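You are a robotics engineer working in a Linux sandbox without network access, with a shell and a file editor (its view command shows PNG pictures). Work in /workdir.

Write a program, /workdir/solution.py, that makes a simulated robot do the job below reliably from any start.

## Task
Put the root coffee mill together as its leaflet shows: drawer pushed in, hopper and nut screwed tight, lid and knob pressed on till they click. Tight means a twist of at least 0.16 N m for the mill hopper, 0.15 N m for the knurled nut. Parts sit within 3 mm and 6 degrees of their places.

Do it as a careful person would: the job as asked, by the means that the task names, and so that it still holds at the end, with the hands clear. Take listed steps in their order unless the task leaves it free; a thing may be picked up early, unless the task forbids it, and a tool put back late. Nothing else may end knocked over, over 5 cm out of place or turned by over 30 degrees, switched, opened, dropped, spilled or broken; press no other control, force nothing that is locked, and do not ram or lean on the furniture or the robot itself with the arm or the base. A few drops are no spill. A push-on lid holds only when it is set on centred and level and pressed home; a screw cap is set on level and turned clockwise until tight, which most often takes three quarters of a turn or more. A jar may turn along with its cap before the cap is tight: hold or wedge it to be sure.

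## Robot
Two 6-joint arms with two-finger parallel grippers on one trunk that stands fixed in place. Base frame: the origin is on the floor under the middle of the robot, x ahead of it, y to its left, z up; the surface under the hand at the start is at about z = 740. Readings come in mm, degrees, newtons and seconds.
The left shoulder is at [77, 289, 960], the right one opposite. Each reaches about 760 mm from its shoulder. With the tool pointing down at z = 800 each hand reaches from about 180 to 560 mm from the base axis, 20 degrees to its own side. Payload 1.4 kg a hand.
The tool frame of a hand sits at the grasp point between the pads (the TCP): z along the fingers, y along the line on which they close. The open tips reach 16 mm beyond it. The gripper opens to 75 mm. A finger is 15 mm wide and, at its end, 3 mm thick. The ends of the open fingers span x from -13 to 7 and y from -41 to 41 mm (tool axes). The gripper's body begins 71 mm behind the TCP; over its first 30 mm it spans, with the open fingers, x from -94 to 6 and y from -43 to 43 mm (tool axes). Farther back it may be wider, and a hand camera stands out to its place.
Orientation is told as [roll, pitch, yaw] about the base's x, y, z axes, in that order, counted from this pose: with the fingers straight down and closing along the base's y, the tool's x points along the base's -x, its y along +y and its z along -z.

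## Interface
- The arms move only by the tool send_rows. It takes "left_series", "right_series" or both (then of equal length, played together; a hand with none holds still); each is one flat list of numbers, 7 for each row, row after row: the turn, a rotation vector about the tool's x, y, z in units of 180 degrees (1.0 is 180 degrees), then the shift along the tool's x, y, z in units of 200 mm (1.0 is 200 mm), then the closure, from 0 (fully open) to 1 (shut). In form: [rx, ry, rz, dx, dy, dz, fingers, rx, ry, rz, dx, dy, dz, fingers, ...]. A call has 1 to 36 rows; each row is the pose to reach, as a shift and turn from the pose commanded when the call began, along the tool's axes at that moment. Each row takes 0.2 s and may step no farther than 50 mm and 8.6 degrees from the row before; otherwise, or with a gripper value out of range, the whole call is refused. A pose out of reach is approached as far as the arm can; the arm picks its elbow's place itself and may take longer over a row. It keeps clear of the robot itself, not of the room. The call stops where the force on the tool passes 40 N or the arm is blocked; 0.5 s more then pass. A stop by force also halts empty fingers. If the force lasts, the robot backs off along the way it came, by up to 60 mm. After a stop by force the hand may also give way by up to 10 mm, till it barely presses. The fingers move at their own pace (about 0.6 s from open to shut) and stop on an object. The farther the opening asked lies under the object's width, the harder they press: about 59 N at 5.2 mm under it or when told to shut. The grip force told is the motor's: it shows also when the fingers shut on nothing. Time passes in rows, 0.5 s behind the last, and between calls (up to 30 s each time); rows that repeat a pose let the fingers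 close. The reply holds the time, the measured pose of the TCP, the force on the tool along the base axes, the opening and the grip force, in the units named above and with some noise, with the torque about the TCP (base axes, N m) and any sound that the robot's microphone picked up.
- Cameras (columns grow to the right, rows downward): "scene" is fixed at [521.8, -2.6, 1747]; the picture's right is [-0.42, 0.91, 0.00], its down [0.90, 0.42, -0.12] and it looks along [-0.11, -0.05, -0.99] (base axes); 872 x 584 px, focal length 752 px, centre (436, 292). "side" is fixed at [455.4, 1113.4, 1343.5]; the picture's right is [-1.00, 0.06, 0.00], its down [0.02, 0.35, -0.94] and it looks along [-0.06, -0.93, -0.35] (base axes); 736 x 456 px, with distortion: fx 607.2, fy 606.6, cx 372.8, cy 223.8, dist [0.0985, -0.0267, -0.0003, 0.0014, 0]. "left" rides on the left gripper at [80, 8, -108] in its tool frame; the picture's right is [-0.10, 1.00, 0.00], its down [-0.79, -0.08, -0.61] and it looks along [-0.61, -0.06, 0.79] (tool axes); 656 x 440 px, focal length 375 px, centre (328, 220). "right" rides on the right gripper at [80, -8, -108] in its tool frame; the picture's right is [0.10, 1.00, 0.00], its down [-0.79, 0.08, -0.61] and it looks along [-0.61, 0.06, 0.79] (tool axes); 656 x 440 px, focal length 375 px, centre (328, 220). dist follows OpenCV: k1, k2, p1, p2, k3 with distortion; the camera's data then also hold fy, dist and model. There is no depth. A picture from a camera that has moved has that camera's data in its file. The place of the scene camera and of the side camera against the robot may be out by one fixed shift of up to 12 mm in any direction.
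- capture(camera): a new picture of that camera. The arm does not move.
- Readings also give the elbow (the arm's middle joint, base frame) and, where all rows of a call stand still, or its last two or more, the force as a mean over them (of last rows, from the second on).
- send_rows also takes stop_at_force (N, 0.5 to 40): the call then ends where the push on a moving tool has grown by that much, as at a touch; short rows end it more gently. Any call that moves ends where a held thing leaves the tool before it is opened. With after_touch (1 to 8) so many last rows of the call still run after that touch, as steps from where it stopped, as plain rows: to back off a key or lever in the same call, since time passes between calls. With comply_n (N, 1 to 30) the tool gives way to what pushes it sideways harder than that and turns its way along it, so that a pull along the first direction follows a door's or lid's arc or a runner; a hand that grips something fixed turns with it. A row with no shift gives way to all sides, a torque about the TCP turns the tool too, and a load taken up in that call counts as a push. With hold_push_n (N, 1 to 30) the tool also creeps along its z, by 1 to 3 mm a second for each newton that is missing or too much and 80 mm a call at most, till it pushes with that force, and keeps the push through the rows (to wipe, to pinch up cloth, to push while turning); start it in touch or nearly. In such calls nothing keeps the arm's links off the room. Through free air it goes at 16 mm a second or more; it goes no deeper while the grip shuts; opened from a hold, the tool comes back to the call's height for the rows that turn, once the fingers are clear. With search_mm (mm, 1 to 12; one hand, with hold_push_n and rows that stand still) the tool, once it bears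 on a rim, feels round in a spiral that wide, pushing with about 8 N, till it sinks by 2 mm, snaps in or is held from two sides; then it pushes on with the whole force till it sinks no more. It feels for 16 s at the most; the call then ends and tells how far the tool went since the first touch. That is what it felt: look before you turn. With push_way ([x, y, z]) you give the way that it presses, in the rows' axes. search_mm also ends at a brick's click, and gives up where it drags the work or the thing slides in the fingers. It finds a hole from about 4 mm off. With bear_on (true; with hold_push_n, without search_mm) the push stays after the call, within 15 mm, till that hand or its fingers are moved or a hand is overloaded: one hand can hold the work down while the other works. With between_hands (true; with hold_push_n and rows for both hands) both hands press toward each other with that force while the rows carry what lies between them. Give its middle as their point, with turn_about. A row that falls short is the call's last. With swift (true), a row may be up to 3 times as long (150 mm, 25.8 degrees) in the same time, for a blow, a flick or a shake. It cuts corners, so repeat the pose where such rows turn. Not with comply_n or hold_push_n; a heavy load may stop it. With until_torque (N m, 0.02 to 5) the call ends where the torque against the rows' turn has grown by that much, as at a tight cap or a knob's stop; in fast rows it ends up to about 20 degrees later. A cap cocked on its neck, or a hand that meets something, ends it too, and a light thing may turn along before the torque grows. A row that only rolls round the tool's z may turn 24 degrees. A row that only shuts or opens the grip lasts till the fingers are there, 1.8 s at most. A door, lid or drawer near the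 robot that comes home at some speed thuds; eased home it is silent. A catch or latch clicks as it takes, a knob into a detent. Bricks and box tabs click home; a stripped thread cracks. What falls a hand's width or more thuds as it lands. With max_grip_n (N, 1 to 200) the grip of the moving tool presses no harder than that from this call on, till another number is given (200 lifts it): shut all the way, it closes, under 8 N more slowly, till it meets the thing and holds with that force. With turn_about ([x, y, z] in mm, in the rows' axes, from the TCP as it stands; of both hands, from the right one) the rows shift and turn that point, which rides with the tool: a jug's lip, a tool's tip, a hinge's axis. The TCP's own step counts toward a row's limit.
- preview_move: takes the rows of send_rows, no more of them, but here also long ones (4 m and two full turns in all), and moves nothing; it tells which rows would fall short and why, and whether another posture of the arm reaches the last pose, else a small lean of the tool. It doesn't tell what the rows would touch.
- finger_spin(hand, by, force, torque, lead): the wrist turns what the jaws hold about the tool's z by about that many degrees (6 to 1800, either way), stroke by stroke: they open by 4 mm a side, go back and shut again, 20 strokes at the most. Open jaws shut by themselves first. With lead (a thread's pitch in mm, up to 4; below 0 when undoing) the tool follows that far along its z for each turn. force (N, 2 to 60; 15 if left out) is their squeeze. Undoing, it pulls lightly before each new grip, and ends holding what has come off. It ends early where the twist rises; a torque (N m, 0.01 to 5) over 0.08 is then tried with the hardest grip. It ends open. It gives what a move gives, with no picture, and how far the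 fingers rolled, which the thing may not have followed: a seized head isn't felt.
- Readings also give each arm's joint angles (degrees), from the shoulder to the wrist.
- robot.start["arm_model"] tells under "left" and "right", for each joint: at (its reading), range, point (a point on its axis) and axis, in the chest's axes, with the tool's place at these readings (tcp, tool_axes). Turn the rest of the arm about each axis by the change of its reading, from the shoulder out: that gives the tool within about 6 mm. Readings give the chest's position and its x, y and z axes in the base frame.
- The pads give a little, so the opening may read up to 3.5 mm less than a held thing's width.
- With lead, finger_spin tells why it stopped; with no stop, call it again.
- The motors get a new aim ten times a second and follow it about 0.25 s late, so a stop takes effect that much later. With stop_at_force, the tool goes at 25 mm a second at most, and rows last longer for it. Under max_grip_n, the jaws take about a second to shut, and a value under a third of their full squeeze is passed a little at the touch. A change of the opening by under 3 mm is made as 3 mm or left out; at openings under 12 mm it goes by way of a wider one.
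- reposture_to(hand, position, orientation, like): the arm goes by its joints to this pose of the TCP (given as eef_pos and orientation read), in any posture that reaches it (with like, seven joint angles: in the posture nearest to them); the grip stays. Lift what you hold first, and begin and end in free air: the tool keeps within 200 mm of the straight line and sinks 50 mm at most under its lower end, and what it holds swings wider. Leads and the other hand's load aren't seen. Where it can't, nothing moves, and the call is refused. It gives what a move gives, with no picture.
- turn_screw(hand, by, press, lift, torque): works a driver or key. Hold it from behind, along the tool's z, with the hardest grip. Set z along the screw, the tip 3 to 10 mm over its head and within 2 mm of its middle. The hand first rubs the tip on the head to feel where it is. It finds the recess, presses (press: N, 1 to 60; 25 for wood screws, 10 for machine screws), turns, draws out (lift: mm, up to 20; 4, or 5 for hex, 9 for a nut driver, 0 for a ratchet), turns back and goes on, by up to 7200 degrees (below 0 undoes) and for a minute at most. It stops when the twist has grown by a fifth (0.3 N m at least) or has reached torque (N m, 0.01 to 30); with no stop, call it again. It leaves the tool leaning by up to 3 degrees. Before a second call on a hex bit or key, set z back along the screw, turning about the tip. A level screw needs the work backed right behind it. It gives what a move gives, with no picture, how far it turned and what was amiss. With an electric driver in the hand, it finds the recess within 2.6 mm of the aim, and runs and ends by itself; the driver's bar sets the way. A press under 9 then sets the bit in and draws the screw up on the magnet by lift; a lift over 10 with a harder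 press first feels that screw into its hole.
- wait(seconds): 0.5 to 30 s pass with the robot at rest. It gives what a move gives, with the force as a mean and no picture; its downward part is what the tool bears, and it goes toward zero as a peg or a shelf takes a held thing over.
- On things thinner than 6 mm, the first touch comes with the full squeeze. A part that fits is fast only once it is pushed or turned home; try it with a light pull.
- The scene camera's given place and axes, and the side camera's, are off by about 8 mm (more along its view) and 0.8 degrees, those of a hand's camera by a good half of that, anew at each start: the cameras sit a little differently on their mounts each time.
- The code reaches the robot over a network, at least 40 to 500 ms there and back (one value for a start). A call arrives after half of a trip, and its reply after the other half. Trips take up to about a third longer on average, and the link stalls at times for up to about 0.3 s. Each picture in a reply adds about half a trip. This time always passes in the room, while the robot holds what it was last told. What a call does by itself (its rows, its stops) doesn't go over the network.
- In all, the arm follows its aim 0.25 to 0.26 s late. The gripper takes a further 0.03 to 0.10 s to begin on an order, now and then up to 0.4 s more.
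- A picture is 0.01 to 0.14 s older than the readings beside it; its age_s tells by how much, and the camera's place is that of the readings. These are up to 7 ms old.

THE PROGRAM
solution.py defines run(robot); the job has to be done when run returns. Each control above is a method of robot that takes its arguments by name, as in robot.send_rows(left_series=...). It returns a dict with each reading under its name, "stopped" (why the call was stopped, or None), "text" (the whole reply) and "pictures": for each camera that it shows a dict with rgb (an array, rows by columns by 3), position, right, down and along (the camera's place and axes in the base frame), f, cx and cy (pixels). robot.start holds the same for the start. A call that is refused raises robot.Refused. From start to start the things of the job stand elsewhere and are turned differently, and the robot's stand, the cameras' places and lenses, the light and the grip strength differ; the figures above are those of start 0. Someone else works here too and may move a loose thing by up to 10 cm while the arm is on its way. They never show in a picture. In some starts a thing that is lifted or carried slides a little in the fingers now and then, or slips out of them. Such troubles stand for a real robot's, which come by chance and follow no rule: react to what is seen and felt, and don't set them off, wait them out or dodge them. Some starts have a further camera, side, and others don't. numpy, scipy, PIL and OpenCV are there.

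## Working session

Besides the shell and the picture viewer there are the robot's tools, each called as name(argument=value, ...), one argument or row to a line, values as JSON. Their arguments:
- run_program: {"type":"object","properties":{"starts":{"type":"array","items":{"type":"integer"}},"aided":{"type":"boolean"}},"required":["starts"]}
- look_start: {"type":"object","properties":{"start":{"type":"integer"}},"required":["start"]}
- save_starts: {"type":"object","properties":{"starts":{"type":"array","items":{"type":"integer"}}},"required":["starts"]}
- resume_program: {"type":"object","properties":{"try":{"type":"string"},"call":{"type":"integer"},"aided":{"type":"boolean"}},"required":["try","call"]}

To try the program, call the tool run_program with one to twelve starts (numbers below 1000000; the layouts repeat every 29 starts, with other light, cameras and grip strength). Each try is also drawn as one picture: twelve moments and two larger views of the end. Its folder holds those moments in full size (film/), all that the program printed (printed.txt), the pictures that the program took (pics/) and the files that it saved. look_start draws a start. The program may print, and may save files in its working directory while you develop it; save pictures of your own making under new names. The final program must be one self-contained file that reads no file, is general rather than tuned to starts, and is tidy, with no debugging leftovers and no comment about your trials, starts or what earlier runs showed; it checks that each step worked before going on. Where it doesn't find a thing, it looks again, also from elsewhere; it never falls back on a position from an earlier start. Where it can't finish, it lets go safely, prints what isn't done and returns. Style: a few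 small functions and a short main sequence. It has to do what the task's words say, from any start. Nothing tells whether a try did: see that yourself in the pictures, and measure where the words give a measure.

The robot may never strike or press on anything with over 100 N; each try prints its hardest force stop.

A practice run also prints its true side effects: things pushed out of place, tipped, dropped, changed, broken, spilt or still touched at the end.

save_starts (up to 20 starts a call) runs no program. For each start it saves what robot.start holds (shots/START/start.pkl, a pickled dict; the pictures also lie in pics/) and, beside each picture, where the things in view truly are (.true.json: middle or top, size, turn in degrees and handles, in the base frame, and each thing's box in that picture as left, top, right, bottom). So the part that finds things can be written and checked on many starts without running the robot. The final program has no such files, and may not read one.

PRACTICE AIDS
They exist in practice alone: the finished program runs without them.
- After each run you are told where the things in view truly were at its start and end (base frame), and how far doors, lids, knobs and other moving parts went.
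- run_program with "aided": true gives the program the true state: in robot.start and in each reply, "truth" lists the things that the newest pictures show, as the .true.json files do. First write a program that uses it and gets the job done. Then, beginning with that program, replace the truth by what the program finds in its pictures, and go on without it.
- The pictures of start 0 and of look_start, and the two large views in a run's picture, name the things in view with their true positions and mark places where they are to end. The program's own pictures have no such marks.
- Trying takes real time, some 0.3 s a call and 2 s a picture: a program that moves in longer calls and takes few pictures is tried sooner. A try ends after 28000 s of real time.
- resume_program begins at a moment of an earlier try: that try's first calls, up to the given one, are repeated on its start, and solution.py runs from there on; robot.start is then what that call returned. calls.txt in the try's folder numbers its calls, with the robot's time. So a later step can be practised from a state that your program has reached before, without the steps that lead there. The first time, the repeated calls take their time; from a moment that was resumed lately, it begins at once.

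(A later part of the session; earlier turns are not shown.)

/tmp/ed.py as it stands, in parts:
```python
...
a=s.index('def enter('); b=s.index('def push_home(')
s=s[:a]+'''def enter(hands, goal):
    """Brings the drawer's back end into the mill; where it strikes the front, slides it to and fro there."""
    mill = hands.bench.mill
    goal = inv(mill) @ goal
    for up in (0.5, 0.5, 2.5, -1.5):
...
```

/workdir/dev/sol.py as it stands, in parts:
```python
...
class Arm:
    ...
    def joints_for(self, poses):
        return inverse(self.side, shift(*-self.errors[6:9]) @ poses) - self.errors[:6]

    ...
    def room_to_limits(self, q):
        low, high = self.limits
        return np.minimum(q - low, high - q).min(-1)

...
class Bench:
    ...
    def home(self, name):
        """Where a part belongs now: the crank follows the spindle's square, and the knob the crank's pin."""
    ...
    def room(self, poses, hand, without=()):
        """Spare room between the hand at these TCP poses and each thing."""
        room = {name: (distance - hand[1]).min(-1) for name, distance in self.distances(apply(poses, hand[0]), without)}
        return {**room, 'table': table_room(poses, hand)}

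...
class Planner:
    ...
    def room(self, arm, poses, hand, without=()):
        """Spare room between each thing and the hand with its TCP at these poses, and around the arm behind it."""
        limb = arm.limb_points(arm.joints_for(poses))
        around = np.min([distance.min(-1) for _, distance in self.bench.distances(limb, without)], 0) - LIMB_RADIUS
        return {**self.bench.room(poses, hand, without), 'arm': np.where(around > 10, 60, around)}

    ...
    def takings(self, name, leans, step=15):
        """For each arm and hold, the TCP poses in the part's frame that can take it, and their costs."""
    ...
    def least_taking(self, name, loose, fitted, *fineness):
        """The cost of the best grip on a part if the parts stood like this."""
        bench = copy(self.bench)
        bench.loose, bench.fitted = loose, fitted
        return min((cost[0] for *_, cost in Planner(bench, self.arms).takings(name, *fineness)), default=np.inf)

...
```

run_program(
  starts=[203,206,208,209,210,211,212,216,217,219,221,223],
)

```text
start 203: the program ran to its end; ended at 2052 s after 658 calls; force stops 0; side effects: none; picture: runs/055_start203/film.png
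truly, at the start (base frame, mm): mill drawer middle [452.0, 117.0, 758.0], turned -143.0 degrees; burr spindle middle [376.0, -180.0, 794.0], turned -166.0 degrees; ring burr middle [597.0, -118.0, 748.0], turned 80.0 degrees; spacer ring middle [425.0, 39.0, 744.0], turned -42.0 degrees; mill crank middle [332.0, 39.0, 753.0], turned 14.0 degrees; mill hopper middle [651.0, -40.0, 765.0], turned -172.0 degrees; hopper lid middle [403.0, -62.0, 749.0], turned -170.0 degrees; knurled nut middle [280.0, -126.0, 748.0], turned 88.0 degrees; crank knob middle [581.0, 102.0, 754.0], turned -159.0 degrees; spindle block middle [376.0, -180.0, 748.0], turned -166.0 degrees; roof peg middle [181.0, -380.0, 760.0], turned -135.0 degrees; leaf drying tray middle [65.0, -305.0, 751.0], turned -135.0 degrees; peg block middle [164.0, -397.0, 751.0], turned -135.0 degrees; roof peg middle [147.0, -414.0, 760.0], turned -135.0 degrees; coffee mill leaflet middle [665.0, -279.0, 873.0], turned -131.0 degrees; vent cowl middle [206.0, -475.0, 755.0], turned -135.0 degrees
truly, at the end (base frame, mm): mill drawer middle [480.0, -98.0, 770.0], turned -135.0 degrees; burr spindle middle [493.0, -111.0, 856.0], turned 38.0 degrees; ring burr middle [493.0, -111.0, 828.0], turned 148.0 degrees; spacer ring middle [492.0, -111.0, 887.0], turned -58.0 degrees; mill crank middle [469.0, -134.0, 905.0], turned -135.0 degrees; mill hopper middle [493.0, -111.0, 845.0], turned -80.0 degrees; hopper lid middle [493.0, -111.0, 874.0], turned 129.0 degrees; knurled nut middle [492.0, -112.0, 909.0], turned -116.0 degrees; crank knob middle [446.0, -158.0, 915.0], turned -127.0 degrees; roof peg middle [147.0, -414.0, 760.0], turned -135.0 degrees; root drying tray middle [83.0, -507.0, 751.0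], turned -135.0 degrees; vent cowl middle [206.0, -475.0, 755.0], turned -135.0 degrees; roof peg middle [181.0, -380.0, 760.0], turned -135.0 degrees; peg block middle [164.0, -397.0, 751.0], turned -135.0 degrees; leaf drying tray middle [65.0, -305.0, 751.0], turned -135.0 degrees; drying safe leaflet middle [156.0, -863.0, 873.0], turned -135.0 degrees
truly, parts that move: yellow mailer right inner wall turns from 90 (shut) to 0 (open) degrees: 0 at the start, 0 to 0 on the way, 0 at the end; yellow mailer right wall top turns from 90 (shut) to 0 (open) degrees: 0 at the start, 0 to 0 on the way, 0 at the end; yellow mailer right lid wing turns from 90 (shut) to 0 (open) degrees: 0 at the start, 0 to 0 on the way, 0 at the end
Trouble with the burr: the right hand is held up
The mill is put together.

start 206: the program ran to its end; ended at 2117 s after 662 calls; force stops 0; side effects: none; picture: runs/055_start206/film.png
truly, at the start (base frame, mm): mill drawer middle [576.0, 80.0, 758.0], turned -179.0 degrees; burr spindle middle [497.0, -313.0, 794.0], turned -143.0 degrees; ring burr middle [437.0, -264.0, 748.0], turned 63.0 degrees; spacer ring middle [313.0, -37.0, 744.0], turned 108.0 degrees; mill crank middle [290.0, -202.0, 753.0], turned -73.0 degrees; mill hopper middle [666.0, -25.0, 765.0], turned 133.0 degrees; hopper lid middle [323.0, -309.0, 749.0], turned -169.0 degrees; knurled nut middle [407.0, -61.0, 748.0], turned 39.0 degrees; crank knob middle [482.0, 12.0, 754.0], turned -104.0 degrees; roof peg middle [216.0, -416.0, 760.0], turned -135.0 degrees; peg block middle [199.0, -433.0, 751.0], turned -135.0 degrees; roof peg middle [182.0, -450.0, 760.0], turned -135.0 degrees; leaf drying tray middle [100.0, -341.0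, 751.0], turned -135.0 degrees; spindle block middle [497.0, -313.0, 748.0], turned -143.0 degrees; vent cowl middle [242.0, -511.0, 755.0], turned -135.0 degrees; root drying tray middle [118.0, -542.0, 751.0], turned -135.0 degrees
truly, at the end (base frame, mm): mill drawer middle [515.0, -133.0, 770.0], turned -135.0 degrees; burr spindle middle [528.0, -147.0, 856.0], turned -54.0 degrees; ring burr middle [529.0, -147.0, 828.0], turned 74.0 degrees; spacer ring middle [528.0, -146.0, 887.0], turned 82.0 degrees; mill crank middle [505.0, -169.0, 905.0], turned -136.0 degrees; mill hopper middle [528.0, -146.0, 845.0], turned -96.0 degrees; hopper lid middle [528.0, -146.0, 874.0], turned -123.0 degrees; knurled nut middle [528.0, -147.0, 909.0], turned 77.0 degrees; crank knob middle [481.0, -192.0, 915.0], turned -120.0 degrees; roof peg middle [182.0, -450.0, 760.0], turned -135.0 degrees; root drying tray middle [118.0, -542.0, 751.0], turned -135.0 degrees; roof peg middle [216.0, -416.0, 760.0], turned -135.0 degrees; vent cowl middle [242.0, -511.0, 755.0], turned -135.0 degrees; peg block middle [199.0, -433.0, 751.0], turned -135.0 degrees; flower drying tray middle [-6.0, -447.0, 751.0], turned -135.0 degrees; leaf drying tray middle [100.0, -341.0, 751.0], turned -135.0 degrees
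truly, parts that move: yellow mailer right inner wall turns from 90 (shut) to 0 (open) degrees: 0 at the start, 0 to 0 on the way, 0 at the end; yellow mailer right wall top turns from 90 (shut) to 0 (open) degrees: 0 at the start, 0 to 0 on the way, 0 at the end; yellow mailer right back ear turns from 90 (shut) to 0 (open) degrees: 0 at the start, 0 to 0 on the way, 0 at the end
Trouble with the hopper: the right hand is held up
The mill is put together.

start 208: the program ran to its end; ended at 1447 s after 443 calls; force stops 0; side effects: none; picture: runs/055_start208/film.png
truly, at the start (base frame, mm): mill drawer middle [527.0, 46.0, 758.0], turned 173.0 degrees; burr spindle middle [398.0, -218.0, 794.0], turned -137.0 degrees; ring burr middle [291.0, -146.0, 748.0], turned 138.0 degrees; spacer ring middle [447.0, -375.0, 744.0], turned -132.0 degrees; mill crank middle [417.0, -294.0, 753.0], turned 63.0 degrees; mill hopper middle [661.0, -66.0, 765.0], turned 131.0 degrees; hopper lid middle [430.0, -78.0, 749.0], turned 52.0 degrees; knurled nut middle [618.0, -115.0, 748.0], turned -143.0 degrees; crank knob middle [321.0, -235.0, 754.0], turned 76.0 degrees; spindle block middle [398.0, -218.0, 748.0], turned -137.0 degrees; roof peg middle [216.0, -416.0, 760.0], turned -135.0 degrees; peg block middle [199.0, -433.0, 751.0], turned -135.0 degrees; roof peg middle [182.0, -450.0, 760.0], turned -135.0 degrees; leaf drying tray middle [100.0, -341.0, 751.0], turned -135.0 degrees; vent cowl middle [242.0, -511.0, 755.0], turned -135.0 degrees; coffee mill leaflet middle [694.0, -260.0, 873.0], turned -138.0 degrees
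truly, at the end (base frame, mm): mill drawer middle [515.0, -133.0, 770.0], turned -135.0 degrees; burr spindle middle [528.0, -146.0, 856.0], turned -93.0 degrees; ring burr middle [529.0, -147.0, 828.0], turned 91.0 degrees; spacer ring middle [528.0, -146.0, 887.0], turned -103.0 degrees; mill crank middle [529.0, -112.0, 902.0], turned 87.0 degrees; mill hopper middle [528.0, -146.0, 845.0], turned -61.0 degrees; hopper lid middle [528.0, -146.0, 874.0], turned 34.0 degrees; knurled nut middle [618.0, -115.0, 748.0], turned -143.0 degrees; crank knob middle [321.0, -235.0, 754.0], turned 76.0 degrees; roof peg middle [182.0, -450.0, 760.0], turned -135.0 degrees; root drying tray middle [118.0, -542.0, 751.0], turned -135.0 degrees; roof peg middle [216.0, -416.0, 760.0], turned -135.0 degrees; vent cowl middle [242.0, -511.0, 755.0], turned -135.0 degrees; peg block middle [199.0, -433.0, 751.0], turned -135.0 degrees; flower drying tray middle [-6.0, -447.0, 751.0], turned -135.0 degrees; leaf drying tray middle [100.0, -341.0, 751.0], turned -135.0 degrees
truly, parts that move: yellow mailer right inner wall turns from 90 (shut) to 0 (open) degrees: 0 at the start, 0 to 0 on the way, 0 at the end; yellow mailer right wall top turns from 90 (shut) to 0 (open) degrees: 0 at the start, 0 to 0 on the way, 0 at the end; yellow mailer right back ear turns from 90 (shut) to 0 (open) degrees: 0 at the start, 0 to 0 on the way, 0 at the end
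Trouble with the nut: the right hand is held up
Trouble with the nut: the right hand is held up
Trouble with the nut: the right hand is held up
Trouble with the nut: the right hand is held up
Trouble with the nut: the right hand is held up
Not done: nut, knob, crank

start 209: the program ran to its end; ended at 1749 s after 575 calls; force stops 0; side effects: none; picture: runs/055_start209/film.png
truly, at the start (base frame, mm): mill drawer middle [681.0, -57.0, 758.0], turned 60.0 degrees; burr spindle middle [438.0, -216.0, 794.0], turned -113.0 degrees; ring burr middle [376.0, -274.0, 748.0], turned 104.0 degrees; spacer ring middle [398.0, -96.0, 744.0], turned 28.0 degrees; mill crank middle [322.0, -118.0, 753.0], turned -92.0 degrees; mill hopper middle [624.0, -173.0, 765.0], turned 139.0 degrees; hopper lid middle [480.0, 31.0, 749.0], turned 112.0 degrees; knurled nut middle [324.0, -10.0, 748.0], turned 157.0 degrees; crank knob middle [581.0, 18.0, 754.0], turned -86.0 degrees; spindle block middle [438.0, -216.0, 748.0], turned -113.0 degrees; roof peg middle [181.0, -380.0, 760.0], turned -135.0 degrees; peg block middle [164.0, -397.0, 751.0], turned -135.0 degrees; roof peg middle [147.0, -414.0, 760.0], turned -135.0 degrees; vent cowl middle [206.0, -475.0, 755.0], turned -135.0 degrees; leaf drying tray middle [65.0, -305.0, 751.0], turned -135.0 degrees; coffee mill leaflet middle [720.0, -305.0, 873.0], turned -132.0 degrees
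truly, at the end (base frame, mm): mill drawer middle [480.0, -97.0, 770.0], turned -135.0 degrees; burr spindle middle [493.0, -111.0, 856.0], turned -54.0 degrees; ring burr middle [493.0, -111.0, 828.0], turned 134.0 degrees; spacer ring middle [493.0, -111.0, 887.0], turned 52.0 degrees; mill crank middle [468.0, -133.0, 905.0], turned -138.0 degrees; mill hopper middle [493.0, -111.0, 845.0], turned -83.0 degrees; hopper lid middle [493.0, -111.0, 874.0], turned 117.0 degrees; knurled nut middle [492.0, -111.0, 909.0], turned -135.0 degrees; crank knob middle [444.0, -155.0, 915.0], turned -90.0 degrees; roof peg middle [147.0, -414.0, 760.0], turned -135.0 degrees; root drying tray middle [83.0, -507.0, 751.0], turned -135.0 degrees; vent cowl middle [206.0, -475.0, 755.0], turned -135.0 degrees; roof peg middle [181.0, -380.0, 760.0], turned -135.0 degrees; peg block middle [164.0, -397.0, 751.0], turned -135.0 degrees; leaf drying tray middle [65.0, -305.0, 751.0], turned -135.0 degrees; drying safe leaflet middle [156.0, -863.0, 873.0], turned -135.0 degrees
truly, parts that move: yellow mailer right inner wall turns from 90 (shut) to 0 (open) degrees: 0 at the start, 0 to 0 on the way, 0 at the end; yellow mailer right wall top turns from 90 (shut) to 0 (open) degrees: 0 at the start, 0 to 0 on the way, 0 at the end; yellow mailer right lid wing turns from 90 (shut) to 0 (open) degrees: 0 at the start, 0 to 0 on the way, 0 at the end; yellow mailer right back ear turns from 90 (shut) to 0 (open) degrees: 0 at the start, 0 to 0 on the way, 0 at the end; yellow mailer right outer wall turns from 90 (shut) to 0 (open) degrees: -0 at the start, -0 to -0 on the way, -0 at the end
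Trouble with the lid: the right arm did not arrive: stopped in row 10 (right hand): the held thing left the tool; the commanded pose is now the measured one
The mill is put together.

start 210: the program ran to its end; ended at 2070 s after 682 calls; force stops 0; side effects: none; picture: runs/055_start210/film.png
truly, at the start (base frame, mm): mill drawer middle [427.0, -162.0, 758.0], turned -10.0 degrees; burr spindle middle [474.0, -268.0, 794.0], turned -166.0 degrees; ring burr middle [543.0, 6.0, 748.0], turned -86.0 degrees; spacer ring middle [672.0, -116.0, 744.0], turned -37.0 degrees; mill crank middle [518.0, 131.0, 753.0], turned -25.0 degrees; mill hopper middle [654.0, 17.0, 765.0], turned -94.0 degrees; hopper lid middle [363.0, -300.0, 749.0], turned -169.0 degrees; knurled nut middle [284.0, -32.0, 748.0], turned -166.0 degrees; crank knob middle [439.0, 67.0, 754.0], turned 171.0 degrees; roof peg middle [252.0, -380.0, 760.0], turned -135.0 degrees; spindle block middle [474.0, -268.0, 748.0], turned -166.0 degrees; leaf drying tray middle [136.0, -305.0, 751.0], turned -135.0 degrees; peg block middle [235.0, -397.0, 751.0], turned -135.0 degrees; roof peg middle [218.0, -414.0, 760.0], turned -135.0 degrees; vent cowl middle [277.0, -475.0, 755.0], turned -135.0 degrees; coffee mill leaflet middle [676.0, -308.0, 873.0], turned -138.0 degrees
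truly, at the end (base frame, mm): mill drawer middle [551.0, -97.0, 770.0], turned -135.0 degrees; burr spindle middle [563.0, -111.0, 856.0], turned 37.0 degrees; ring burr middle [564.0, -111.0, 828.0], turned -87.0 degrees; spacer ring middle [563.0, -111.0, 887.0], turned -65.0 degrees; mill crank middle [540.0, -134.0, 905.0], turned -136.0 degrees; mill hopper middle [564.0, -111.0, 845.0], turned 44.0 degrees; hopper lid middle [564.0, -111.0, 874.0], turned -123.0 degrees; knurled nut middle [563.0, -112.0, 909.0], turned 43.0 degrees; crank knob middle [516.0, -157.0, 915.0], turned 141.0 degrees; root drying tray middle [153.0, -507.0, 751.0], turned -135.0 degrees; roof peg middle [218.0, -414.0, 760.0], turned -135.0 degrees; flower drying tray middle [30.0, -412.0, 751.0], turned -135.0 degrees; vent cowl middle [277.0, -475.0, 755.0], turned -135.0 degrees; peg block middle [235.0, -397.0, 751.0], turned -135.0 degrees; roof peg middle [252.0, -380.0, 760.0], turned -135.0 degrees; leaf drying tray middle [136.0, -305.0, 751.0], turned -135.0 degrees
truly, parts that move: yellow mailer right inner wall turns from 90 (shut) to 0 (open) degrees: 0 at the start, 0 to 0 on the way, 0 at the end; yellow mailer right wall top turns from 90 (shut) to 0 (open) degrees: 0 at the start, 0 to 0 on the way, 0 at the end; yellow mailer right outer wall turns from 90 (shut) to 0 (open) degrees: -0 at the start, -0 to -0 on the way, -0 at the end; yellow mailer right back ear turns from 90 (shut) to 0 (open) degrees: 0 at the start, 0 to 0 on the way, 0 at the end
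The mill is put together.

start 211: the program ran to its end; ended at 2034 s after 661 calls; force stops 0; side effects: none; picture: runs/055_start211/film.png
truly, at the start (base frame, mm): mill drawer middle [511.0, 97.0, 758.0], turned 46.0 degrees; burr spindle middle [423.0, -150.0, 794.0], turned -164.0 degrees; ring burr middle [485.0, -316.0, 748.0], turned 98.0 degrees; spacer ring middle [387.0, -255.0, 744.0], turned 42.0 degrees; mill crank middle [443.0, 32.0, 753.0], turned -54.0 degrees; mill hopper middle [672.0, -91.0, 765.0], turned 130.0 degrees; hopper lid middle [357.0, -8.0, 749.0], turned -66.0 degrees; knurled nut middle [649.0, 47.0, 748.0], turned 9.0 degrees; crank knob middle [608.0, 160.0, 754.0], turned 120.0 degrees; spindle block middle [423.0, -150.0, 748.0], turned -164.0 degrees; roof peg middle [216.0, -345.0, 760.0], turned -135.0 degrees; leaf drying tray middle [100.0, -270.0, 751.0], turned -135.0 degrees; peg block middle [199.0, -362.0, 751.0], turned -135.0 degrees; roof peg middle [182.0, -379.0, 760.0], turned -135.0 degrees; vent cowl middle [242.0, -440.0, 755.0], turned -135.0 degrees
truly, at the end (base frame, mm): mill drawer middle [516.0, -62.0, 770.0], turned -135.0 degrees; burr spindle middle [528.0, -76.0, 856.0], turned -140.0 degrees; ring burr middle [528.0, -76.0, 828.0], turned 128.0 degrees; spacer ring middle [528.0, -76.0, 888.0], turned 66.0 degrees; mill crank middle [505.0, -99.0, 905.0], turned -135.0 degrees; mill hopper middle [528.0, -76.0, 845.0], turned -38.0 degrees; hopper lid middle [528.0, -76.0, 874.0], turned -79.0 degrees; knurled nut middle [527.0, -76.0, 909.0], turned 66.0 degrees; crank knob middle [482.0, -122.0, 915.0], turned 151.0 degrees; root drying tray middle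 [118.0, -472.0, 751.0], turned -135.0 degrees; roof peg middle [182.0, -379.0, 760.0], turned -135.0 degrees; vent cowl middle [242.0, -440.0, 755.0], turned -135.0 degrees; roof peg middle [216.0, -345.0, 760.0], turned -135.0 degrees; peg block middle [199.0, -362.0, 751.0], turned -135.0 degrees; drying safe leaflet middle [191.0, -828.0, 873.0], turned -135.0 degrees; leaf drying tray middle [100.0, -270.0, 751.0], turned -135.0 degrees
truly, parts that move: yellow mailer right inner wall turns from 90 (shut) to 0 (open) degrees: 0 at the start, 0 to 0 on the way, 0 at the end; yellow mailer right wall top turns from 90 (shut) to 0 (open) degrees: 0 at the start, 0 to 0 on the way, 0 at the end; yellow mailer right outer wall turns from 90 (shut) to 0 (open) degrees: -0 at the start, -0 to -0 on the way, -0 at the end
The mill is put together.

start 212: the program ran to its end; ended at 2105 s after 697 calls; force stops 0; side effects: none; picture: runs/055_start212/film.png
truly, at the start (base frame, mm): mill drawer middle [537.0, 79.0, 758.0], turned -68.0 degrees; burr spindle middle [388.0, -200.0, 794.0], turned -161.0 degrees; ring burr middle [418.0, 160.0, 748.0], turned 65.0 degrees; spacer ring middle [424.0, -102.0, 744.0], turned -90.0 degrees; mill crank middle [535.0, -209.0, 753.0], turned -92.0 degrees; mill hopper middle [670.0, 113.0, 765.0], turned -33.0 degrees; hopper lid middle [380.0, -4.0, 749.0], turned 162.0 degrees; knurled nut middle [470.0, -14.0, 748.0], turned 133.0 degrees; crank knob middle [504.0, 213.0, 754.0], turned -54.0 degrees; vent cowl middle [242.0, -440.0, 755.0], turned -135.0 degrees; roof peg middle [182.0, -379.0, 760.0], turned -135.0 degrees; roof peg middle [216.0, -345.0, 760.0], turned -135.0 degrees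; peg block middle [199.0, -362.0, 751.0], turned -135.0 degrees; root drying tray middle [118.0, -472.0, 751.0], turned -135.0 degrees; leaf drying tray middle [100.0, -270.0, 751.0], turned -135.0 degrees; spindle block middle [388.0, -200.0, 748.0], turned -161.0 degrees
truly, at the end (base frame, mm): mill drawer middle [514.0, -63.0, 770.0], turned -135.0 degrees; burr spindle middle [528.0, -76.0, 856.0], turned -140.0 degrees; ring burr middle [529.0, -76.0, 828.0], turned 41.0 degrees; spacer ring middle [528.0, -76.0, 887.0], turned -89.0 degrees; mill crank middle [506.0, -99.0, 905.0], turned -133.0 degrees; mill hopper middle [528.0, -76.0, 845.0], turned 79.0 degrees; hopper lid middle [528.0, -76.0, 874.0], turned 146.0 degrees; knurled nut middle [528.0, -76.0, 909.0], turned 122.0 degrees; crank knob middle [483.0, -123.0, 915.0], turned -23.0 degrees; root drying tray middle [118.0, -472.0, 751.0], turned -135.0 degrees; roof peg middle [182.0, -379.0, 760.0], turned -135.0 degrees; vent cowl middle [242.0, -440.0, 755.0], turned -135.0 degrees; peg block middle [199.0, -362.0, 751.0], turned -135.0 degrees; roof peg middle [216.0, -345.0, 760.0], turned -135.0 degrees; drying safe leaflet middle [191.0, -828.0, 873.0], turned -135.0 degrees; leaf drying tray middle [100.0, -270.0, 751.0], turned -135.0 degrees
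truly, parts that move: yellow mailer right inner wall turns from 90 (shut) to 0 (open) degrees: 0 at the start, 0 to 0 on the way, 0 at the end; yellow mailer right wall top turns from 90 (shut) to 0 (open) degrees: 0 at the start, 0 to 0 on the way, 0 at the end; yellow mailer right outer wall turns from 90 (shut) to 0 (open) degrees: -0 at the start, -0 to -0 on the way, -0 at the end; yellow mailer right back ear turns from 90 (shut) to 0 (open) degrees: 0 at the start, 0 to 0 on the way, 0 at the end
Trouble with the burr: the right arm did not arrive: stopped in row 9 (right hand): the held thing left the tool; the commanded pose is now the measured one
The mill is put together.

start 216: the program ran to its end; ended at 2200 s after 637 calls; force stops 0; side effects: none; picture: runs/055_start216/film.png
truly, at the start (base frame, mm): mill drawer middle [556.0, 115.0, 758.0], turned -55.0 degrees; burr spindle middle [388.0, -169.0, 794.0], turned -137.0 degrees; ring burr middle [435.0, -247.0, 748.0], turned 114.0 degrees; spacer ring middle [293.0, -234.0, 744.0], turned -64.0 degrees; mill crank middle [228.0, -123.0, 753.0], turned 74.0 degrees; mill hopper middle [656.0, 58.0, 765.0], turned 172.0 degrees; hopper lid middle [345.0, 1.0, 749.0], turned 14.0 degrees; knurled nut middle [398.0, -94.0, 748.0], turned -137.0 degrees; crank knob middle [618.0, -87.0, 754.0], turned 18.0 degrees; spindle block middle [388.0, -169.0, 748.0], turned -137.0 degrees; roof peg middle [216.0, -345.0, 760.0], turned -135.0 degrees; peg block middle [199.0, -362.0, 751.0], turned -135.0 degrees; leaf drying tray middle [100.0, -270.0, 751.0], turned -135.0 degrees; roof peg middle [182.0, -379.0, 760.0], turned -135.0 degrees; vent cowl middle [242.0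, -440.0, 755.0], turned -135.0 degrees; root drying tray middle [118.0, -472.0, 751.0], turned -135.0 degrees
truly, at the end (base frame, mm): mill drawer middle [516.0, -62.0, 770.0], turned -135.0 degrees; burr spindle middle [528.0, -76.0, 856.0], turned -51.0 degrees; ring burr middle [529.0, -75.0, 828.0], turned 130.0 degrees; spacer ring middle [528.0, -76.0, 887.0], turned -110.0 degrees; mill crank middle [505.0, -99.0, 905.0], turned -135.0 degrees; mill hopper middle [528.0, -76.0, 845.0], turned -80.0 degrees; hopper lid middle [528.0, -76.0, 874.0], turned -2.0 degrees; knurled nut middle [528.0, -76.0, 909.0], turned -14.0 degrees; crank knob middle [482.0, -122.0, 915.0], turned -30.0 degrees; root drying tray middle [118.0, -472.0, 751.0], turned -135.0 degrees; roof peg middle [182.0, -379.0, 760.0], turned -135.0 degrees; vent cowl middle [242.0, -440.0, 755.0], turned -135.0 degrees; peg block middle [199.0, -362.0, 751.0], turned -135.0 degrees; roof peg middle [216.0, -345.0, 760.0], turned -135.0 degrees; drying safe leaflet middle [191.0, -828.0, 873.0], turned -135.0 degrees; leaf drying tray middle [100.0, -270.0, 751.0], turned -135.0 degrees
truly, parts that move: yellow mailer right inner wall turns from 90 (shut) to 0 (open) degrees: 0 at the start, 0 to 0 on the way, 0 at the end
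The mill is put together.

start 217: the program ran to its end; ended at 2082 s after 758 calls; force stops 0; side effects: none; picture: runs/055_start217/film.png
truly, at the start (base frame, mm): mill drawer middle [657.0, -184.0, 758.0], turned -70.0 degrees; burr spindle middle [434.0, -202.0, 794.0], turned -148.0 degrees; ring burr middle [357.0, -158.0, 748.0], turned -44.0 degrees; spacer ring middle [431.0, 42.0, 744.0], turned -163.0 degrees; mill crank middle [500.0, 152.0, 753.0], turned 85.0 degrees; mill hopper middle [553.0, -294.0, 765.0], turned 114.0 degrees; hopper lid middle [253.0, -122.0, 749.0], turned -58.0 degrees; knurled nut middle [659.0, -52.0, 748.0], turned 168.0 degrees; crank knob middle [419.0, -117.0, 754.0], turned 77.0 degrees; spindle block middle [434.0, -202.0, 748.0], turned -148.0 degrees; roof peg middle [252.0, -380.0, 760.0], turned -135.0 degrees; peg block middle [235.0, -397.0, 751.0], turned -135.0 degrees; roof peg middle [218.0, -414.0, 760.0], turned -135.0 degrees; leaf drying tray middle [136.0, -305.0, 751.0], turned -135.0 degrees; vent cowl middle [277.0, -475.0, 755.0], turned -135.0 degrees; root drying tray middle [153.0, -507.0, 751.0], turned -135.0 degrees
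truly, at the end (base frame, mm): mill drawer middle [551.0, -97.0, 770.0], turned -135.0 degrees; burr spindle middle [563.0, -111.0, 856.0], turned 37.0 degrees; ring burr middle [564.0, -111.0, 828.0], turned -59.0 degrees; spacer ring middle [563.0, -111.0, 887.0], turned 165.0 degrees; mill crank middle [540.0, -134.0, 905.0], turned -136.0 degrees; mill hopper middle [564.0, -111.0, 845.0], turned -93.0 degrees; hopper lid middle [564.0, -111.0, 874.0], turned -132.0 degrees; knurled nut middle [563.0, -112.0, 909.0], turned -75.0 degrees; crank knob middle [516.0, -157.0, 915.0], turned 61.0 degrees; root drying tray middle [153.0, -507.0, 751.0], turned -135.0 degrees; roof peg middle [218.0, -414.0, 760.0], turned -135.0 degrees; flower drying tray middle [30.0, -412.0, 751.0], turned -135.0 degrees; vent cowl middle [277.0, -475.0, 755.0], turned -135.0 degrees; roof peg middle [252.0, -380.0, 760.0], turned -135.0 degrees; peg block middle [235.0, -397.0, 751.0], turned -135.0 degrees; leaf drying tray middle [136.0, -305.0, 751.0], turned -135.0 degrees
truly, parts that move: yellow mailer right inner wall turns from 90 (shut) to 0 (open) degrees: 0 at the start, 0 to 0 on the way, 0 at the end; yellow mailer right wall top turns from 90 (shut) to 0 (open) degrees: 0 at the start, 0 to 0 on the way, 0 at the end; yellow mailer right outer wall turns from 90 (shut) to 0 (open) degrees: -0 at the start, -0 to -0 on the way, -0 at the end; yellow mailer right front ear turns from 90 (shut) to 0 (open) degrees: -0 at the start, -0 to -0 on the way, -0 at the end
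The mill is put together.

start 219: the program ran to its end; ended at 1814 s after 620 calls; force stops 0; side effects: none; picture: runs/055_start219/film.png
truly, at the start (base frame, mm): mill drawer middle [495.0, 37.0, 758.0], turned 101.0 degrees; burr spindle middle [484.0, -286.0, 794.0], turned -132.0 degrees; ring burr middle [684.0, -82.0, 748.0], turned 38.0 degrees; spacer ring middle [520.0, -222.0, 744.0], turned -95.0 degrees; mill crank middle [348.0, -206.0, 753.0], turned -39.0 degrees; mill hopper middle [585.0, -163.0, 765.0], turned 81.0 degrees; hopper lid middle [212.0, -116.0, 749.0], turned 84.0 degrees; knurled nut middle [361.0, 91.0, 748.0], turned 46.0 degrees; crank knob middle [421.0, 136.0, 754.0], turned 129.0 degrees; vent cowl middle [206.0, -475.0, 755.0], turned -135.0 degrees; roof peg middle [147.0, -414.0, 760.0], turned -135.0 degrees; roof peg middle [181.0, -380.0, 760.0], turned -135.0 degrees; peg block middle [164.0, -397.0, 751.0], turned -135.0 degrees; root drying tray middle [83.0, -507.0, 751.0], turned -135.0 degrees; leaf drying tray middle [65.0, -305.0, 751.0], turned -135.0 degrees; spindle block middle [484.0, -286.0, 748.0], turned -132.0 degrees
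truly, at the end (base frame, mm): mill drawer middle [480.0, -97.0, 770.0], turned -135.0 degrees; burr spindle middle [493.0, -111.0, 856.0], turned 125.0 degrees; ring burr middle [493.0, -111.0, 828.0], turned 74.0 degrees; spacer ring middle [493.0, -111.0, 887.0], turned -95.0 degrees; mill crank middle [469.0, -134.0, 905.0], turned -137.0 degrees; mill hopper middle [493.0, -111.0, 845.0], turned -109.0 degrees; hopper lid middle [493.0, -111.0, 874.0], turned 156.0 degrees; knurled nut middle [492.0, -112.0, 909.0], turned -134.0 degrees; crank knob middle [445.0, -156.0, 915.0], turned 98.0 degrees; roof peg middle [147.0, -414.0, 760.0], turned -135.0 degrees; vent cowl middle [206.0, -475.0, 755.0], turned -135.0 degrees; root drying tray middle [83.0, -507.0, 751.0], turned -135.0 degrees; roof peg middle [181.0, -380.0, 760.0], turned -135.0 degrees; peg block middle [164.0, -397.0, 751.0], turned -135.0 degrees; leaf drying tray middle [65.0, -305.0, 751.0], turned -135.0 degrees; drying safe leaflet middle [156.0, -863.0, 873.0], turned -135.0 degrees
truly, parts that move: yellow mailer right inner wall turns from 90 (shut) to 0 (open) degrees: 0 at the start, 0 to 0 on the way, 0 at the end; yellow mailer right lid wing turns from 90 (shut) to 0 (open) degrees: 0 at the start, 0 to 0 on the way, 0 at the end; yellow mailer right wall top turns from 90 (shut) to 0 (open) degrees: 0 at the start, 0 to 0 on the way, 0 at the end; yellow mailer right front ear turns from 90 (shut) to 0 (open) degrees: -0 at the start, -0 to -0 on the way, -0 at the end; yellow mailer right outer wall turns from 90 (shut) to 0 (open) degrees: -0 at the start, -0 to -0 on the way, -0 at the end
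Trouble with the burr: the right arm did not arrive: stopped in row 8 (right hand): the held thing left the tool; the commanded pose is now the measured one
The mill is put together.

start 221: the program ran to its end; ended at 2065 s after 634 calls; force stops 0; side effects: none; picture: runs/055_start221/film.png
truly, at the start (base frame, mm): mill drawer middle [631.0, 57.0, 758.0], turned 45.0 degrees; burr spindle middle [423.0, -307.0, 794.0], turned -146.0 degrees; ring burr middle [448.0, -41.0, 748.0], turned -3.0 degrees; spacer ring middle [225.0, -143.0, 744.0], turned 5.0 degrees; mill crank middle [382.0, -110.0, 753.0], turned 156.0 degrees; mill hopper middle [754.0, -90.0, 765.0], turned -67.0 degrees; hopper lid middle [558.0, -255.0, 749.0], turned -131.0 degrees; knurled nut middle [548.0, 44.0, 748.0], turned 167.0 degrees; crank knob middle [408.0, 64.0, 754.0], turned 79.0 degrees; spindle block middle [423.0, -307.0, 748.0], turned -146.0 degrees; roof peg middle [216.0, -416.0, 760.0], turned -135.0 degrees; leaf drying tray middle [100.0, -341.0, 751.0], turned -135.0 degrees; peg block middle [199.0, -433.0, 751.0], turned -135.0 degrees; roof peg middle [182.0, -450.0, 760.0], turned -135.0 degrees; vent cowl middle [242.0, -511.0, 755.0], turned -135.0 degrees
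truly, at the end (base frame, mm): mill drawer middle [515.0, -133.0, 770.0], turned -135.0 degrees; burr spindle middle [528.0, -147.0, 856.0], turned -142.0 degrees; ring burr middle [529.0, -146.0, 828.0], turned -1.0 degrees; spacer ring middle [528.0, -146.0, 887.0], turned -72.0 degrees; mill crank middle [504.0, -169.0, 905.0], turned -137.0 degrees; mill hopper middle [528.0, -146.0, 845.0], turned -58.0 degrees; hopper lid middle [528.0, -146.0, 874.0], turned -88.0 degrees; knurled nut middle [528.0, -147.0, 909.0], turned -149.0 degrees; crank knob middle [480.0, -192.0, 915.0], turned 49.0 degrees; roof peg middle [182.0, -450.0, 760.0], turned -135.0 degrees; root drying tray middle [118.0, -542.0, 751.0], turned -135.0 degrees; vent cowl middle [242.0, -511.0, 755.0], turned -135.0 degrees; roof peg middle [216.0, -416.0, 760.0], turned -135.0 degrees; peg block middle [199.0, -433.0, 751.0], turned -135.0 degrees; flower drying tray middle [-6.0, -447.0, 751.0], turned -135.0 degrees; leaf drying tray middle [100.0, -341.0, 751.0], turned -135.0 degrees
truly, parts that move: yellow mailer right inner wall turns from 90 (shut) to 0 (open) degrees: 0 at the start, 0 to 0 on the way, 0 at the end; yellow mailer right wall top turns from 90 (shut) to 0 (open) degrees: 0 at the start, 0 to 0 on the way, 0 at the end; yellow mailer right lid wing turns from 90 (shut) to 0 (open) degrees: 0 at the start, 0 to 0 on the way, 0 at the end; yellow mailer right back ear turns from 90 (shut) to 0 (open) degrees: 0 at the start, 0 to 0 on the way, 0 at the end; yellow mailer right outer wall turns from 90 (shut) to 0 (open) degrees: -0 at the start, -0 to -0 on the way, -0 at the end; yellow mailer right front ear turns from 90 (shut) to 0 (open) degrees: -0 at the start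, -0 to -0 on the way, -0 at the end
The mill is put together.

start 223: the program ran to its end; ended at 2121 s after 690 calls; force stops 0; side effects: none; picture: runs/055_start223/film.png
truly, at the start (base frame, mm): mill drawer middle [507.0, 41.0, 758.0], turned -159.0 degrees; burr spindle middle [413.0, -245.0, 794.0], turned -140.0 degrees; ring burr middle [334.0, -356.0, 748.0], turned -112.0 degrees; spacer ring middle [184.0, -105.0, 744.0], turned 13.0 degrees; mill crank middle [388.0, 83.0, 753.0], turned -128.0 degrees; mill hopper middle [624.0, -2.0, 765.0], turned 138.0 degrees; hopper lid middle [240.0, -166.0, 749.0], turned -69.0 degrees; knurled nut middle [703.0, -45.0, 748.0], turned -21.0 degrees; crank knob middle [381.0, -65.0, 754.0], turned -165.0 degrees; spindle block middle [413.0, -245.0, 748.0], turned -140.0 degrees; roof peg middle [181.0, -380.0, 760.0], turned -135.0 degrees; peg block middle [164.0, -397.0, 751.0], turned -135.0 degrees; roof peg middle [147.0, -414.0, 760.0], turned -135.0 degrees; vent cowl middle [206.0, -475.0, 755.0], turned -135.0 degrees; leaf drying tray middle [65.0, -305.0, 751.0], turned -135.0 degrees; coffee mill leaflet middle [602.0, -357.0, 873.0], turned -132.0 degrees
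truly, at the end (base frame, mm): mill drawer middle [479.0, -98.0, 770.0], turned -135.0 degrees; burr spindle middle [493.0, -111.0, 856.0], turned -141.0 degrees; ring burr middle [493.0, -111.0, 828.0], turned -48.0 degrees; spacer ring middle [493.0, -111.0, 887.0], turned -58.0 degrees; mill crank middle [470.0, -135.0, 905.0], turned -134.0 degrees; mill hopper middle [493.0, -111.0, 845.0], turned -69.0 degrees; hopper lid middle [493.0, -111.0, 874.0], turned -114.0 degrees; knurled nut middle [492.0, -112.0, 909.0], turned -50.0 degrees; crank knob middle [447.0, -158.0, 915.0], turned 166.0 degrees; roof peg middle [147.0, -414.0, 760.0], turned -135.0 degrees; vent cowl middle [206.0, -475.0, 755.0], turned -135.0 degrees; root drying tray middle [83.0, -507.0, 751.0], turned -135.0 degrees; roof peg middle [181.0, -380.0, 760.0], turned -135.0 degrees; peg block middle [164.0, -397.0, 751.0], turned -135.0 degrees; leaf drying tray middle [65.0, -305.0, 751.0], turned -135.0 degrees; drying safe leaflet middle [156.0, -863.0, 873.0], turned -135.0 degrees
truly, parts that move: yellow mailer right inner wall turns from 90 (shut) to 0 (open) degrees: 0 at the start, 0 to 0 on the way, 0 at the end; yellow mailer right wall top turns from 90 (shut) to 0 (open) degrees: 0 at the start, 0 to 0 on the way, 0 at the end; yellow mailer right lid wing turns from 90 (shut) to 0 (open) degrees: 0 at the start, 0 to 0 on the way, 0 at the end; yellow mailer right back ear turns from 90 (shut) to 0 (open) degrees: 0 at the start, 0 to 0 on the way, 0 at the end; yellow mailer right outer wall turns from 90 (shut) to 0 (open) degrees: -0 at the start, -0 to -0 on the way, -0 at the end
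Trouble with the burr: the right arm did not arrive: stopped in row 7 (right hand): the held thing left the tool; the commanded pose is now the measured one
The mill is put together.
```

```bash
cd /workdir; grep "CARRY" runs/055_start208/dbg.txt | cut -c1-120; awk '/STEP screw_nut/{p=1} p' runs/055_start208/dbg.txt | grep -v "survey\|DOUBT" | head -48 | cut -c1-120; for r in runs/0[45]*_start{5,34,63,92,121,150,179}; do [ -f $r/dbg.txt ] && echo $r $(grep "CARRY nut\|TROUBLE" $r/dbg.txt | cut -c1-70); done
```

```text
[16] CARRY lid right pitch 5 5 cost 3.5 tip 10 ('aside', array([ 382.1, -142.2]), 0)
[33] CARRY drawer left pitch 30 30 cost 3.3 tip 10 SEAT
[84] CARRY spindle right pitch 15 15 cost 0.9 tip 55 SEAT
[116] CARRY burr right pitch 23 23 cost 2.0 tip 7 SEAT
[144] CARRY hopper right pitch 53 53 cost 5.5 tip 22 SEAT
[237] CARRY lid right pitch 23 23 cost 1.0 tip 10 SEAT
[276] CARRY spacer right pitch 23 23 cost 1.0 tip 2 SEAT
[315] CARRY crank right pitch 23 23 cost 1.7 tip 1 SEAT
[346] CARRY nut right pitch 33 33 cost 23.8 tip 4 sweep -18 ('aside', array([478.1, -22.2]), 0)
[364] CARRY nut right pitch 33 33 cost 28.2 tip 4 ('aside', array([ 406.1, -142.2]), 0)
[385] CARRY nut right pitch 33 33 cost 30.9 tip 4 ('aside', array([ 406.1, -142.2]), 0)
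[405] CARRY nut right pitch 33 33 cost 34.4 tip 4 sweep -18 ('aside', array([ 454.1, -286.2]), 0)
[424] CARRY nut right pitch 33 33 cost 38.2 tip 4 sweep -18 ('aside', array([ 454.1, -286.2]), 0)
[346] t=1034 STEP screw_nut nut
[346] CARRY nut right pitch 33 33 cost 23.8 tip 4 sweep -18 ('aside', array([478.1, -22.2]), 0)
[347]   follow r 28 miss [2.1 0.7 1.6] 
[348]   fit mill s=0.62 n=1120 d=[ 0.4  1.5 -0.1 -0.1 -0.2  0.1]
[348]   fit nut s=0.79 n=152 d=[-0.8 -0.5  0.   0.  -0.  -0. ]
[348]   fit nut s=0.79 n=152 d=[-0.9 -1.3  0.   0.  -0.  -0. ]
[348]   fit nut s=0.79 n=152 d=[-0.1 -0.3  0.2  0.  -0.   0. ]
[348] t=1053 descend
[350]   follow r 33 miss [-1.6 -0.3 -2.7] 
[351]   fit mill s=0.46 n=354 d=[ 4.2 -0.8  3.5  0.2 -0.3 -0.8]
[352]   follow r 15 miss [-1.8  0.5 -3. ] 
[353]   fit mill s=0.60 n=276 d=[-1.3 -0.3 -1.3 -0.   0.3  0.5]
[353]   fit nut s=0.63 n=100 d=[-0.3  0.2  0.2  0.  -0.   0. ]
[354]   follow r 2 miss [ 7.8  0.6 13.1] 
[355]   fit mill s=0.60 n=246 d=[-0.   0.7 -0.3 -0.   0.2  0.2]
[355]   fit nut s=0.57 n=114 d=[ 0.1  0.3  0.1  0.   0.  -0. ]
[356]   follow r 2 miss [5.8 1.4 4.8] 
[357]   follow r 1 miss [4.4 1.4 5.3] 
[358]   follow r 1 miss [4.3 1.9 4.8] 
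[359]   follow r 2 miss [2.6 1.  5.6] 
[359] TROUBLE the right hand is held up
[359] t=1090 recover
[361]   follow r 18 miss [-4.1 -1.9 -8.2] 
[363]   follow r 87 miss [-0.9  0.8  2. ] 
[364] CARRY nut right pitch 33 33 cost 28.2 tip 4 ('aside', array([ 406.1, -142.2]), 0)
[366]   follow r 117 miss [-0.3  3.5  2.4] 
[367]   fit mill s=0.44 n=1292 d=[-2.7 -0.3  0.5  0.1  0.1  0.2]
[367]   fit nut s=0.61 n=142 d=[-0.9  0.8 -0.   0.   0.   0. ]
[367]   fit nut s=0.61 n=142 d=[ 0.1  0.1 -0.   0.   0.   0. ]
[367]   fit nut s=0.63 n=142 d=[ 0.6 -0.6 -0.3 -0.   0.1 -0. ]
[367] t=1133 descend
[370]   follow r 105 miss [ 5.9  0.6 12.9] 
[371]   fit mill s=0.47 n=105 d=[ 4.3 -2.1 -2.1 -0.5 -0.2 -0.9]
[372]   follow r 17 miss [-0.8  0.6 -3. ] 
[373]   fit mill s=0.65 n=281 d=[-1.8  0.  -0.1 -0.1  0.1  0.8]
[373]   fit nut s=0.65 n=80 d=[ 0.6 -1.2  0.2 -0.  -0.  -0. ]
[374]   follow r 1 miss [6.1 2.4 6.6] 
[375]   fit mill s=0.65 n=173 d=[-0.4  0.2 -0.5 -0.   0.   0.1]
[375]   fit nut s=0.60 n=86 d=[-0.  -0.2  0.3  0.  -0.  -0. ]
[376]   follow r 1 miss [7.1 0.7 9. ] 
[377]   follow r 1 miss [5.8 0.1 9.6] 
[378]   follow r 0 miss [6.8 1.5 8. ] 
[378] TROUBLE the right hand is held up
[378] t=1169 recover
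[380] EVENT {'reach': "rm can: row 25 (row 25: the arm can't take that pose from this posture; short by 20.0 mm and 3.0 
[380] TROUBLE the right arm did not arrive: out of reach
[382]   follow r 12 miss [ -4.4  -0.6 -17.7] 
[383]   follow r 18 miss [-1.9 -0.7  1.8] 
runs/046_start34
runs/045_start63 [84] TROUBLE the drawer is not home [99] CARRY nut right pitch 20 20 cost 10.4 tip 4 ('aside', array([452. [389] CARRY nut right pitch 23 23 cost 1.2 tip 4 SEAT
runs/046_start63
runs/047_start63
runs/050_start150 [47] TROUBLE the left arm did not arrive: stopped in row 6 (left hand) [96] CARRY nut right pitch 20 20 cost 14.1 tip 4 ('aside', array([ 428 [422] CARRY nut right pitch 23 23 cost 1.2 tip 4 SEAT
runs/051_start179 [74] CARRY nut right pitch 18 18 cost 19.0 tip 2 ('aside', array([ 401 [88] TROUBLE the right hand is held up [93] CARRY nut right pitch 18 18 cost 17.8 tip 4 ('aside', array([ 449 [392] CARRY nut right pitch 23 23 cost 1.2 tip 4 SEAT
```

```bash
cd /workdir; cat > /tmp/t208.py <<'E'
import sys,time; sys.path.insert(0,'/workdir/dev'); import ck, numpy as np
from copy import copy
np.set_printoptions(precision=1,suppress=True)
for run in ('055_start208','051_start179','050_start150','045_start63'):
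    G,h=ck.get(run,1); b=h.bench; P=h.planner; name='nut'
    earlier=list(G['HOMES'])[:6]
    later={name:b.loose[name]},{t:b.home(t) for t in earlier}; now={t:b.loose[t] for t in (name,'spindle')},b.fitted
    print(run,(G['inv'](b.mill)@b.loose[name])[:2,3],b.doubtful,[round(P.least_taking(name,*p,G['FINE_LEANS'],4),1) for p in (later,now)],[a.errors for a in h.arms][1])
    for label,(lo,fi) in (('now',now),('later',later)):
        bb=copy(b); bb.loose,bb.fitted=lo,fi; Q=G['Planner'](bb,h.arms)
        for arm,hold,tools,cost in sorted(Q.takings(name,G['FINE_LEANS'],4),key=lambda t:t[3][0])[:3]:
            T=b.loose[name]@tools[:1]; r=Q.room(arm,T,G['hand_points'](hold.opening,arm.mount),[name])
            print('   ',label,arm.side,hold.tip,hold.aside,round(cost[0],1),'pitch',np.degrees(np.arcsin(-T[:,2,0])),'tilt',np.degrees(np.arcsin(T[:,2,1])),'q',arm.joints_for(T)[0],'reach',arm.room_to_limits(arm.joints_for(T)),{k:round(float(v[0]),1) for k,v in r.items() if v[0]<8})
E
OMP_NUM_THREADS=1 python3 /tmp/t208.py; rm -f /tmp/a.png; python3 dev/ov.py 055_start208 348 353 355 367 375 -k3; cp runs/055_start208/film.png /tmp/b.png
```

```text
055_start208 [-42.  -86.3] set() [np.float64(7.1), np.float64(6.4)] [-1.1 -0.   0.9  2.2  1.9 -0.5 24.1 -3.2 -0.6]
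    now right 1.5 0.0 6.4 pitch [19.5] tilt [-12.] q [ 22.8  72.2  40.6  41.4  -6.4 -20.9] reach [10.6] {'mill': 2.7}
    now right 3.5 0.0 6.7 pitch [19.5] tilt [-12.] q [ 22.8  72.1  40.5  41.7  -6.4 -20.9] reach [10.5] {'mill': 3.3}
    now left 3.5 0.0 66.6 pitch [53.2] tilt [-12.] q [-31.5  82.3  35.8   7.3 -19.3  -1.4] reach [5.] {'mill': -2.5, 'table': -7.5}
    later right 3.5 0.0 7.1 pitch [25.] tilt [0.] q [ 17.7  74.4  35.7  46.1  12.2 -32.3] reach [5.7] {'mill': -1.7}
    later right 1.5 0.0 11.9 pitch [25.] tilt [0.] q [ 17.7  74.6  35.8  45.8  12.2 -32.3] reach [5.8] {'mill': -3.7}
    later left 3.5 0.0 66.6 pitch [53.2] tilt [-12.] q [-31.5  82.3  35.8   7.3 -19.3  -1.4] reach [5.] {'mill': -2.5, 'table': -7.5}
051_start179 [-44.1 -86.9] set() [np.float64(16.2), np.float64(14.8)] [ -1.3   0.6   0.3   2.1   2.2  -1.1  41.3 -17.3   1.8]
    now right 1.5 0.0 14.8 pitch [17.1] tilt [-12.] q [ 22.4  75.   34.6  46.3  -3.1 -31.8] reach [4.6] {'mill': -3.5}
    now right 3.5 0.0 15.3 pitch [17.1] tilt [-12.] q [ 22.4  74.9  34.4  46.6  -3.1 -31.8] reach [4.4] {'mill': -3.5}
    now right 3.5 18 20.4 pitch [14.7] tilt [-12.] q [ 24.4  75.2  33.6  49.4  -5.1 -29.8] reach [3.6] {'mill': -2.4}
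    later right 3.5 0.0 16.2 pitch [31.7] tilt [12.] q [ 13.3  76.1  33.9  45.1  25.1 -26. ] reach [3.9] {'mill': -3.6}
    later right 3.5 -18 20.5 pitch [27.5] tilt [0.] q [ 15.8  75.5  34.   44.   12.6 -29.3] reach [4.] {'mill': -3.3, 'leaflet': 1.5}
    later right 1.5 0.0 25.2 pitch [27.5] tilt [0.] q [ 16.9  73.3  38.6  43.4  15.2 -35.9] reach [8.6] {'hopper': 4.9, 'mill': -5.3}
050_start150 [-43.8 -86.3] set() [np.float64(20.4), np.float64(9.9)] [-1.7  0.1  0.6  2.3  1.9 -1.3 18.7 -9.3  0.4]
    now right 3.5 0.0 9.9 pitch [19.5] tilt [-12.] q [ 22.4  71.9  41.1  41.   -4.5 -24.7] reach [11.1] {'mill': -2.6}
    now right 1.5 0.0 18.6 pitch [17.1] tilt [-12.] q [ 22.3  74.7  35.6  45.6  -2.7 -32.1] reach [5.6] {'mill': -4.2}
    later right 3.5 -18 20.4 pitch [27.5] tilt [0.] q [ 15.8  75.5  34.3  43.8  13.  -29.6] reach [4.3] {'mill': -3.3, 'leaflet': 1.3}
    later right 3.5 0.0 20.4 pitch [31.7] tilt [12.] q [ 13.2  76.3  33.8  45.2  25.5 -26.4] reach [3.8] {'hopper': 7.7, 'mill': -4.2}
    later right 1.5 0.0 26.8 pitch [31.7] tilt [12.] q [ 13.2  76.5  33.9  44.9  25.5 -26.4] reach [3.9] {'hopper': 7.7, 'mill': -5.0}
045_start63 [-41.7 -83.5] set() [np.float64(10.9), np.float64(6.7)] [-0.5  0.1  0.2  2.8  1.9 -0.1 -0.2  9.8 -1.6]
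    now right 1.5 0.0 6.7 pitch [19.5] tilt [-12.] q [ 22.8  72.3  40.7  41.6  -8.1 -17. ] reach [10.7] {'mill': 1.7}
    now right 3.5 0.0 6.8 pitch [19.5] tilt [-12.] q [ 22.8  72.1  40.5  41.9  -8.1 -17. ] reach [10.5] {'mill': 3.0}
    later right 3.5 0.0 10.9 pitch [25.] tilt [0.] q [ 17.5  72.9  39.   44.2  12.1 -32.4] reach [9.] {'hopper': 6.4, 'mill': -3.5}
    later right 1.5 0.0 11.1 pitch [25.] tilt [0.] q [ 17.5  73.   39.1  43.8  12.1 -32.4] reach [9.1] {'hopper': 6.4, 'mill': -3.7}
```

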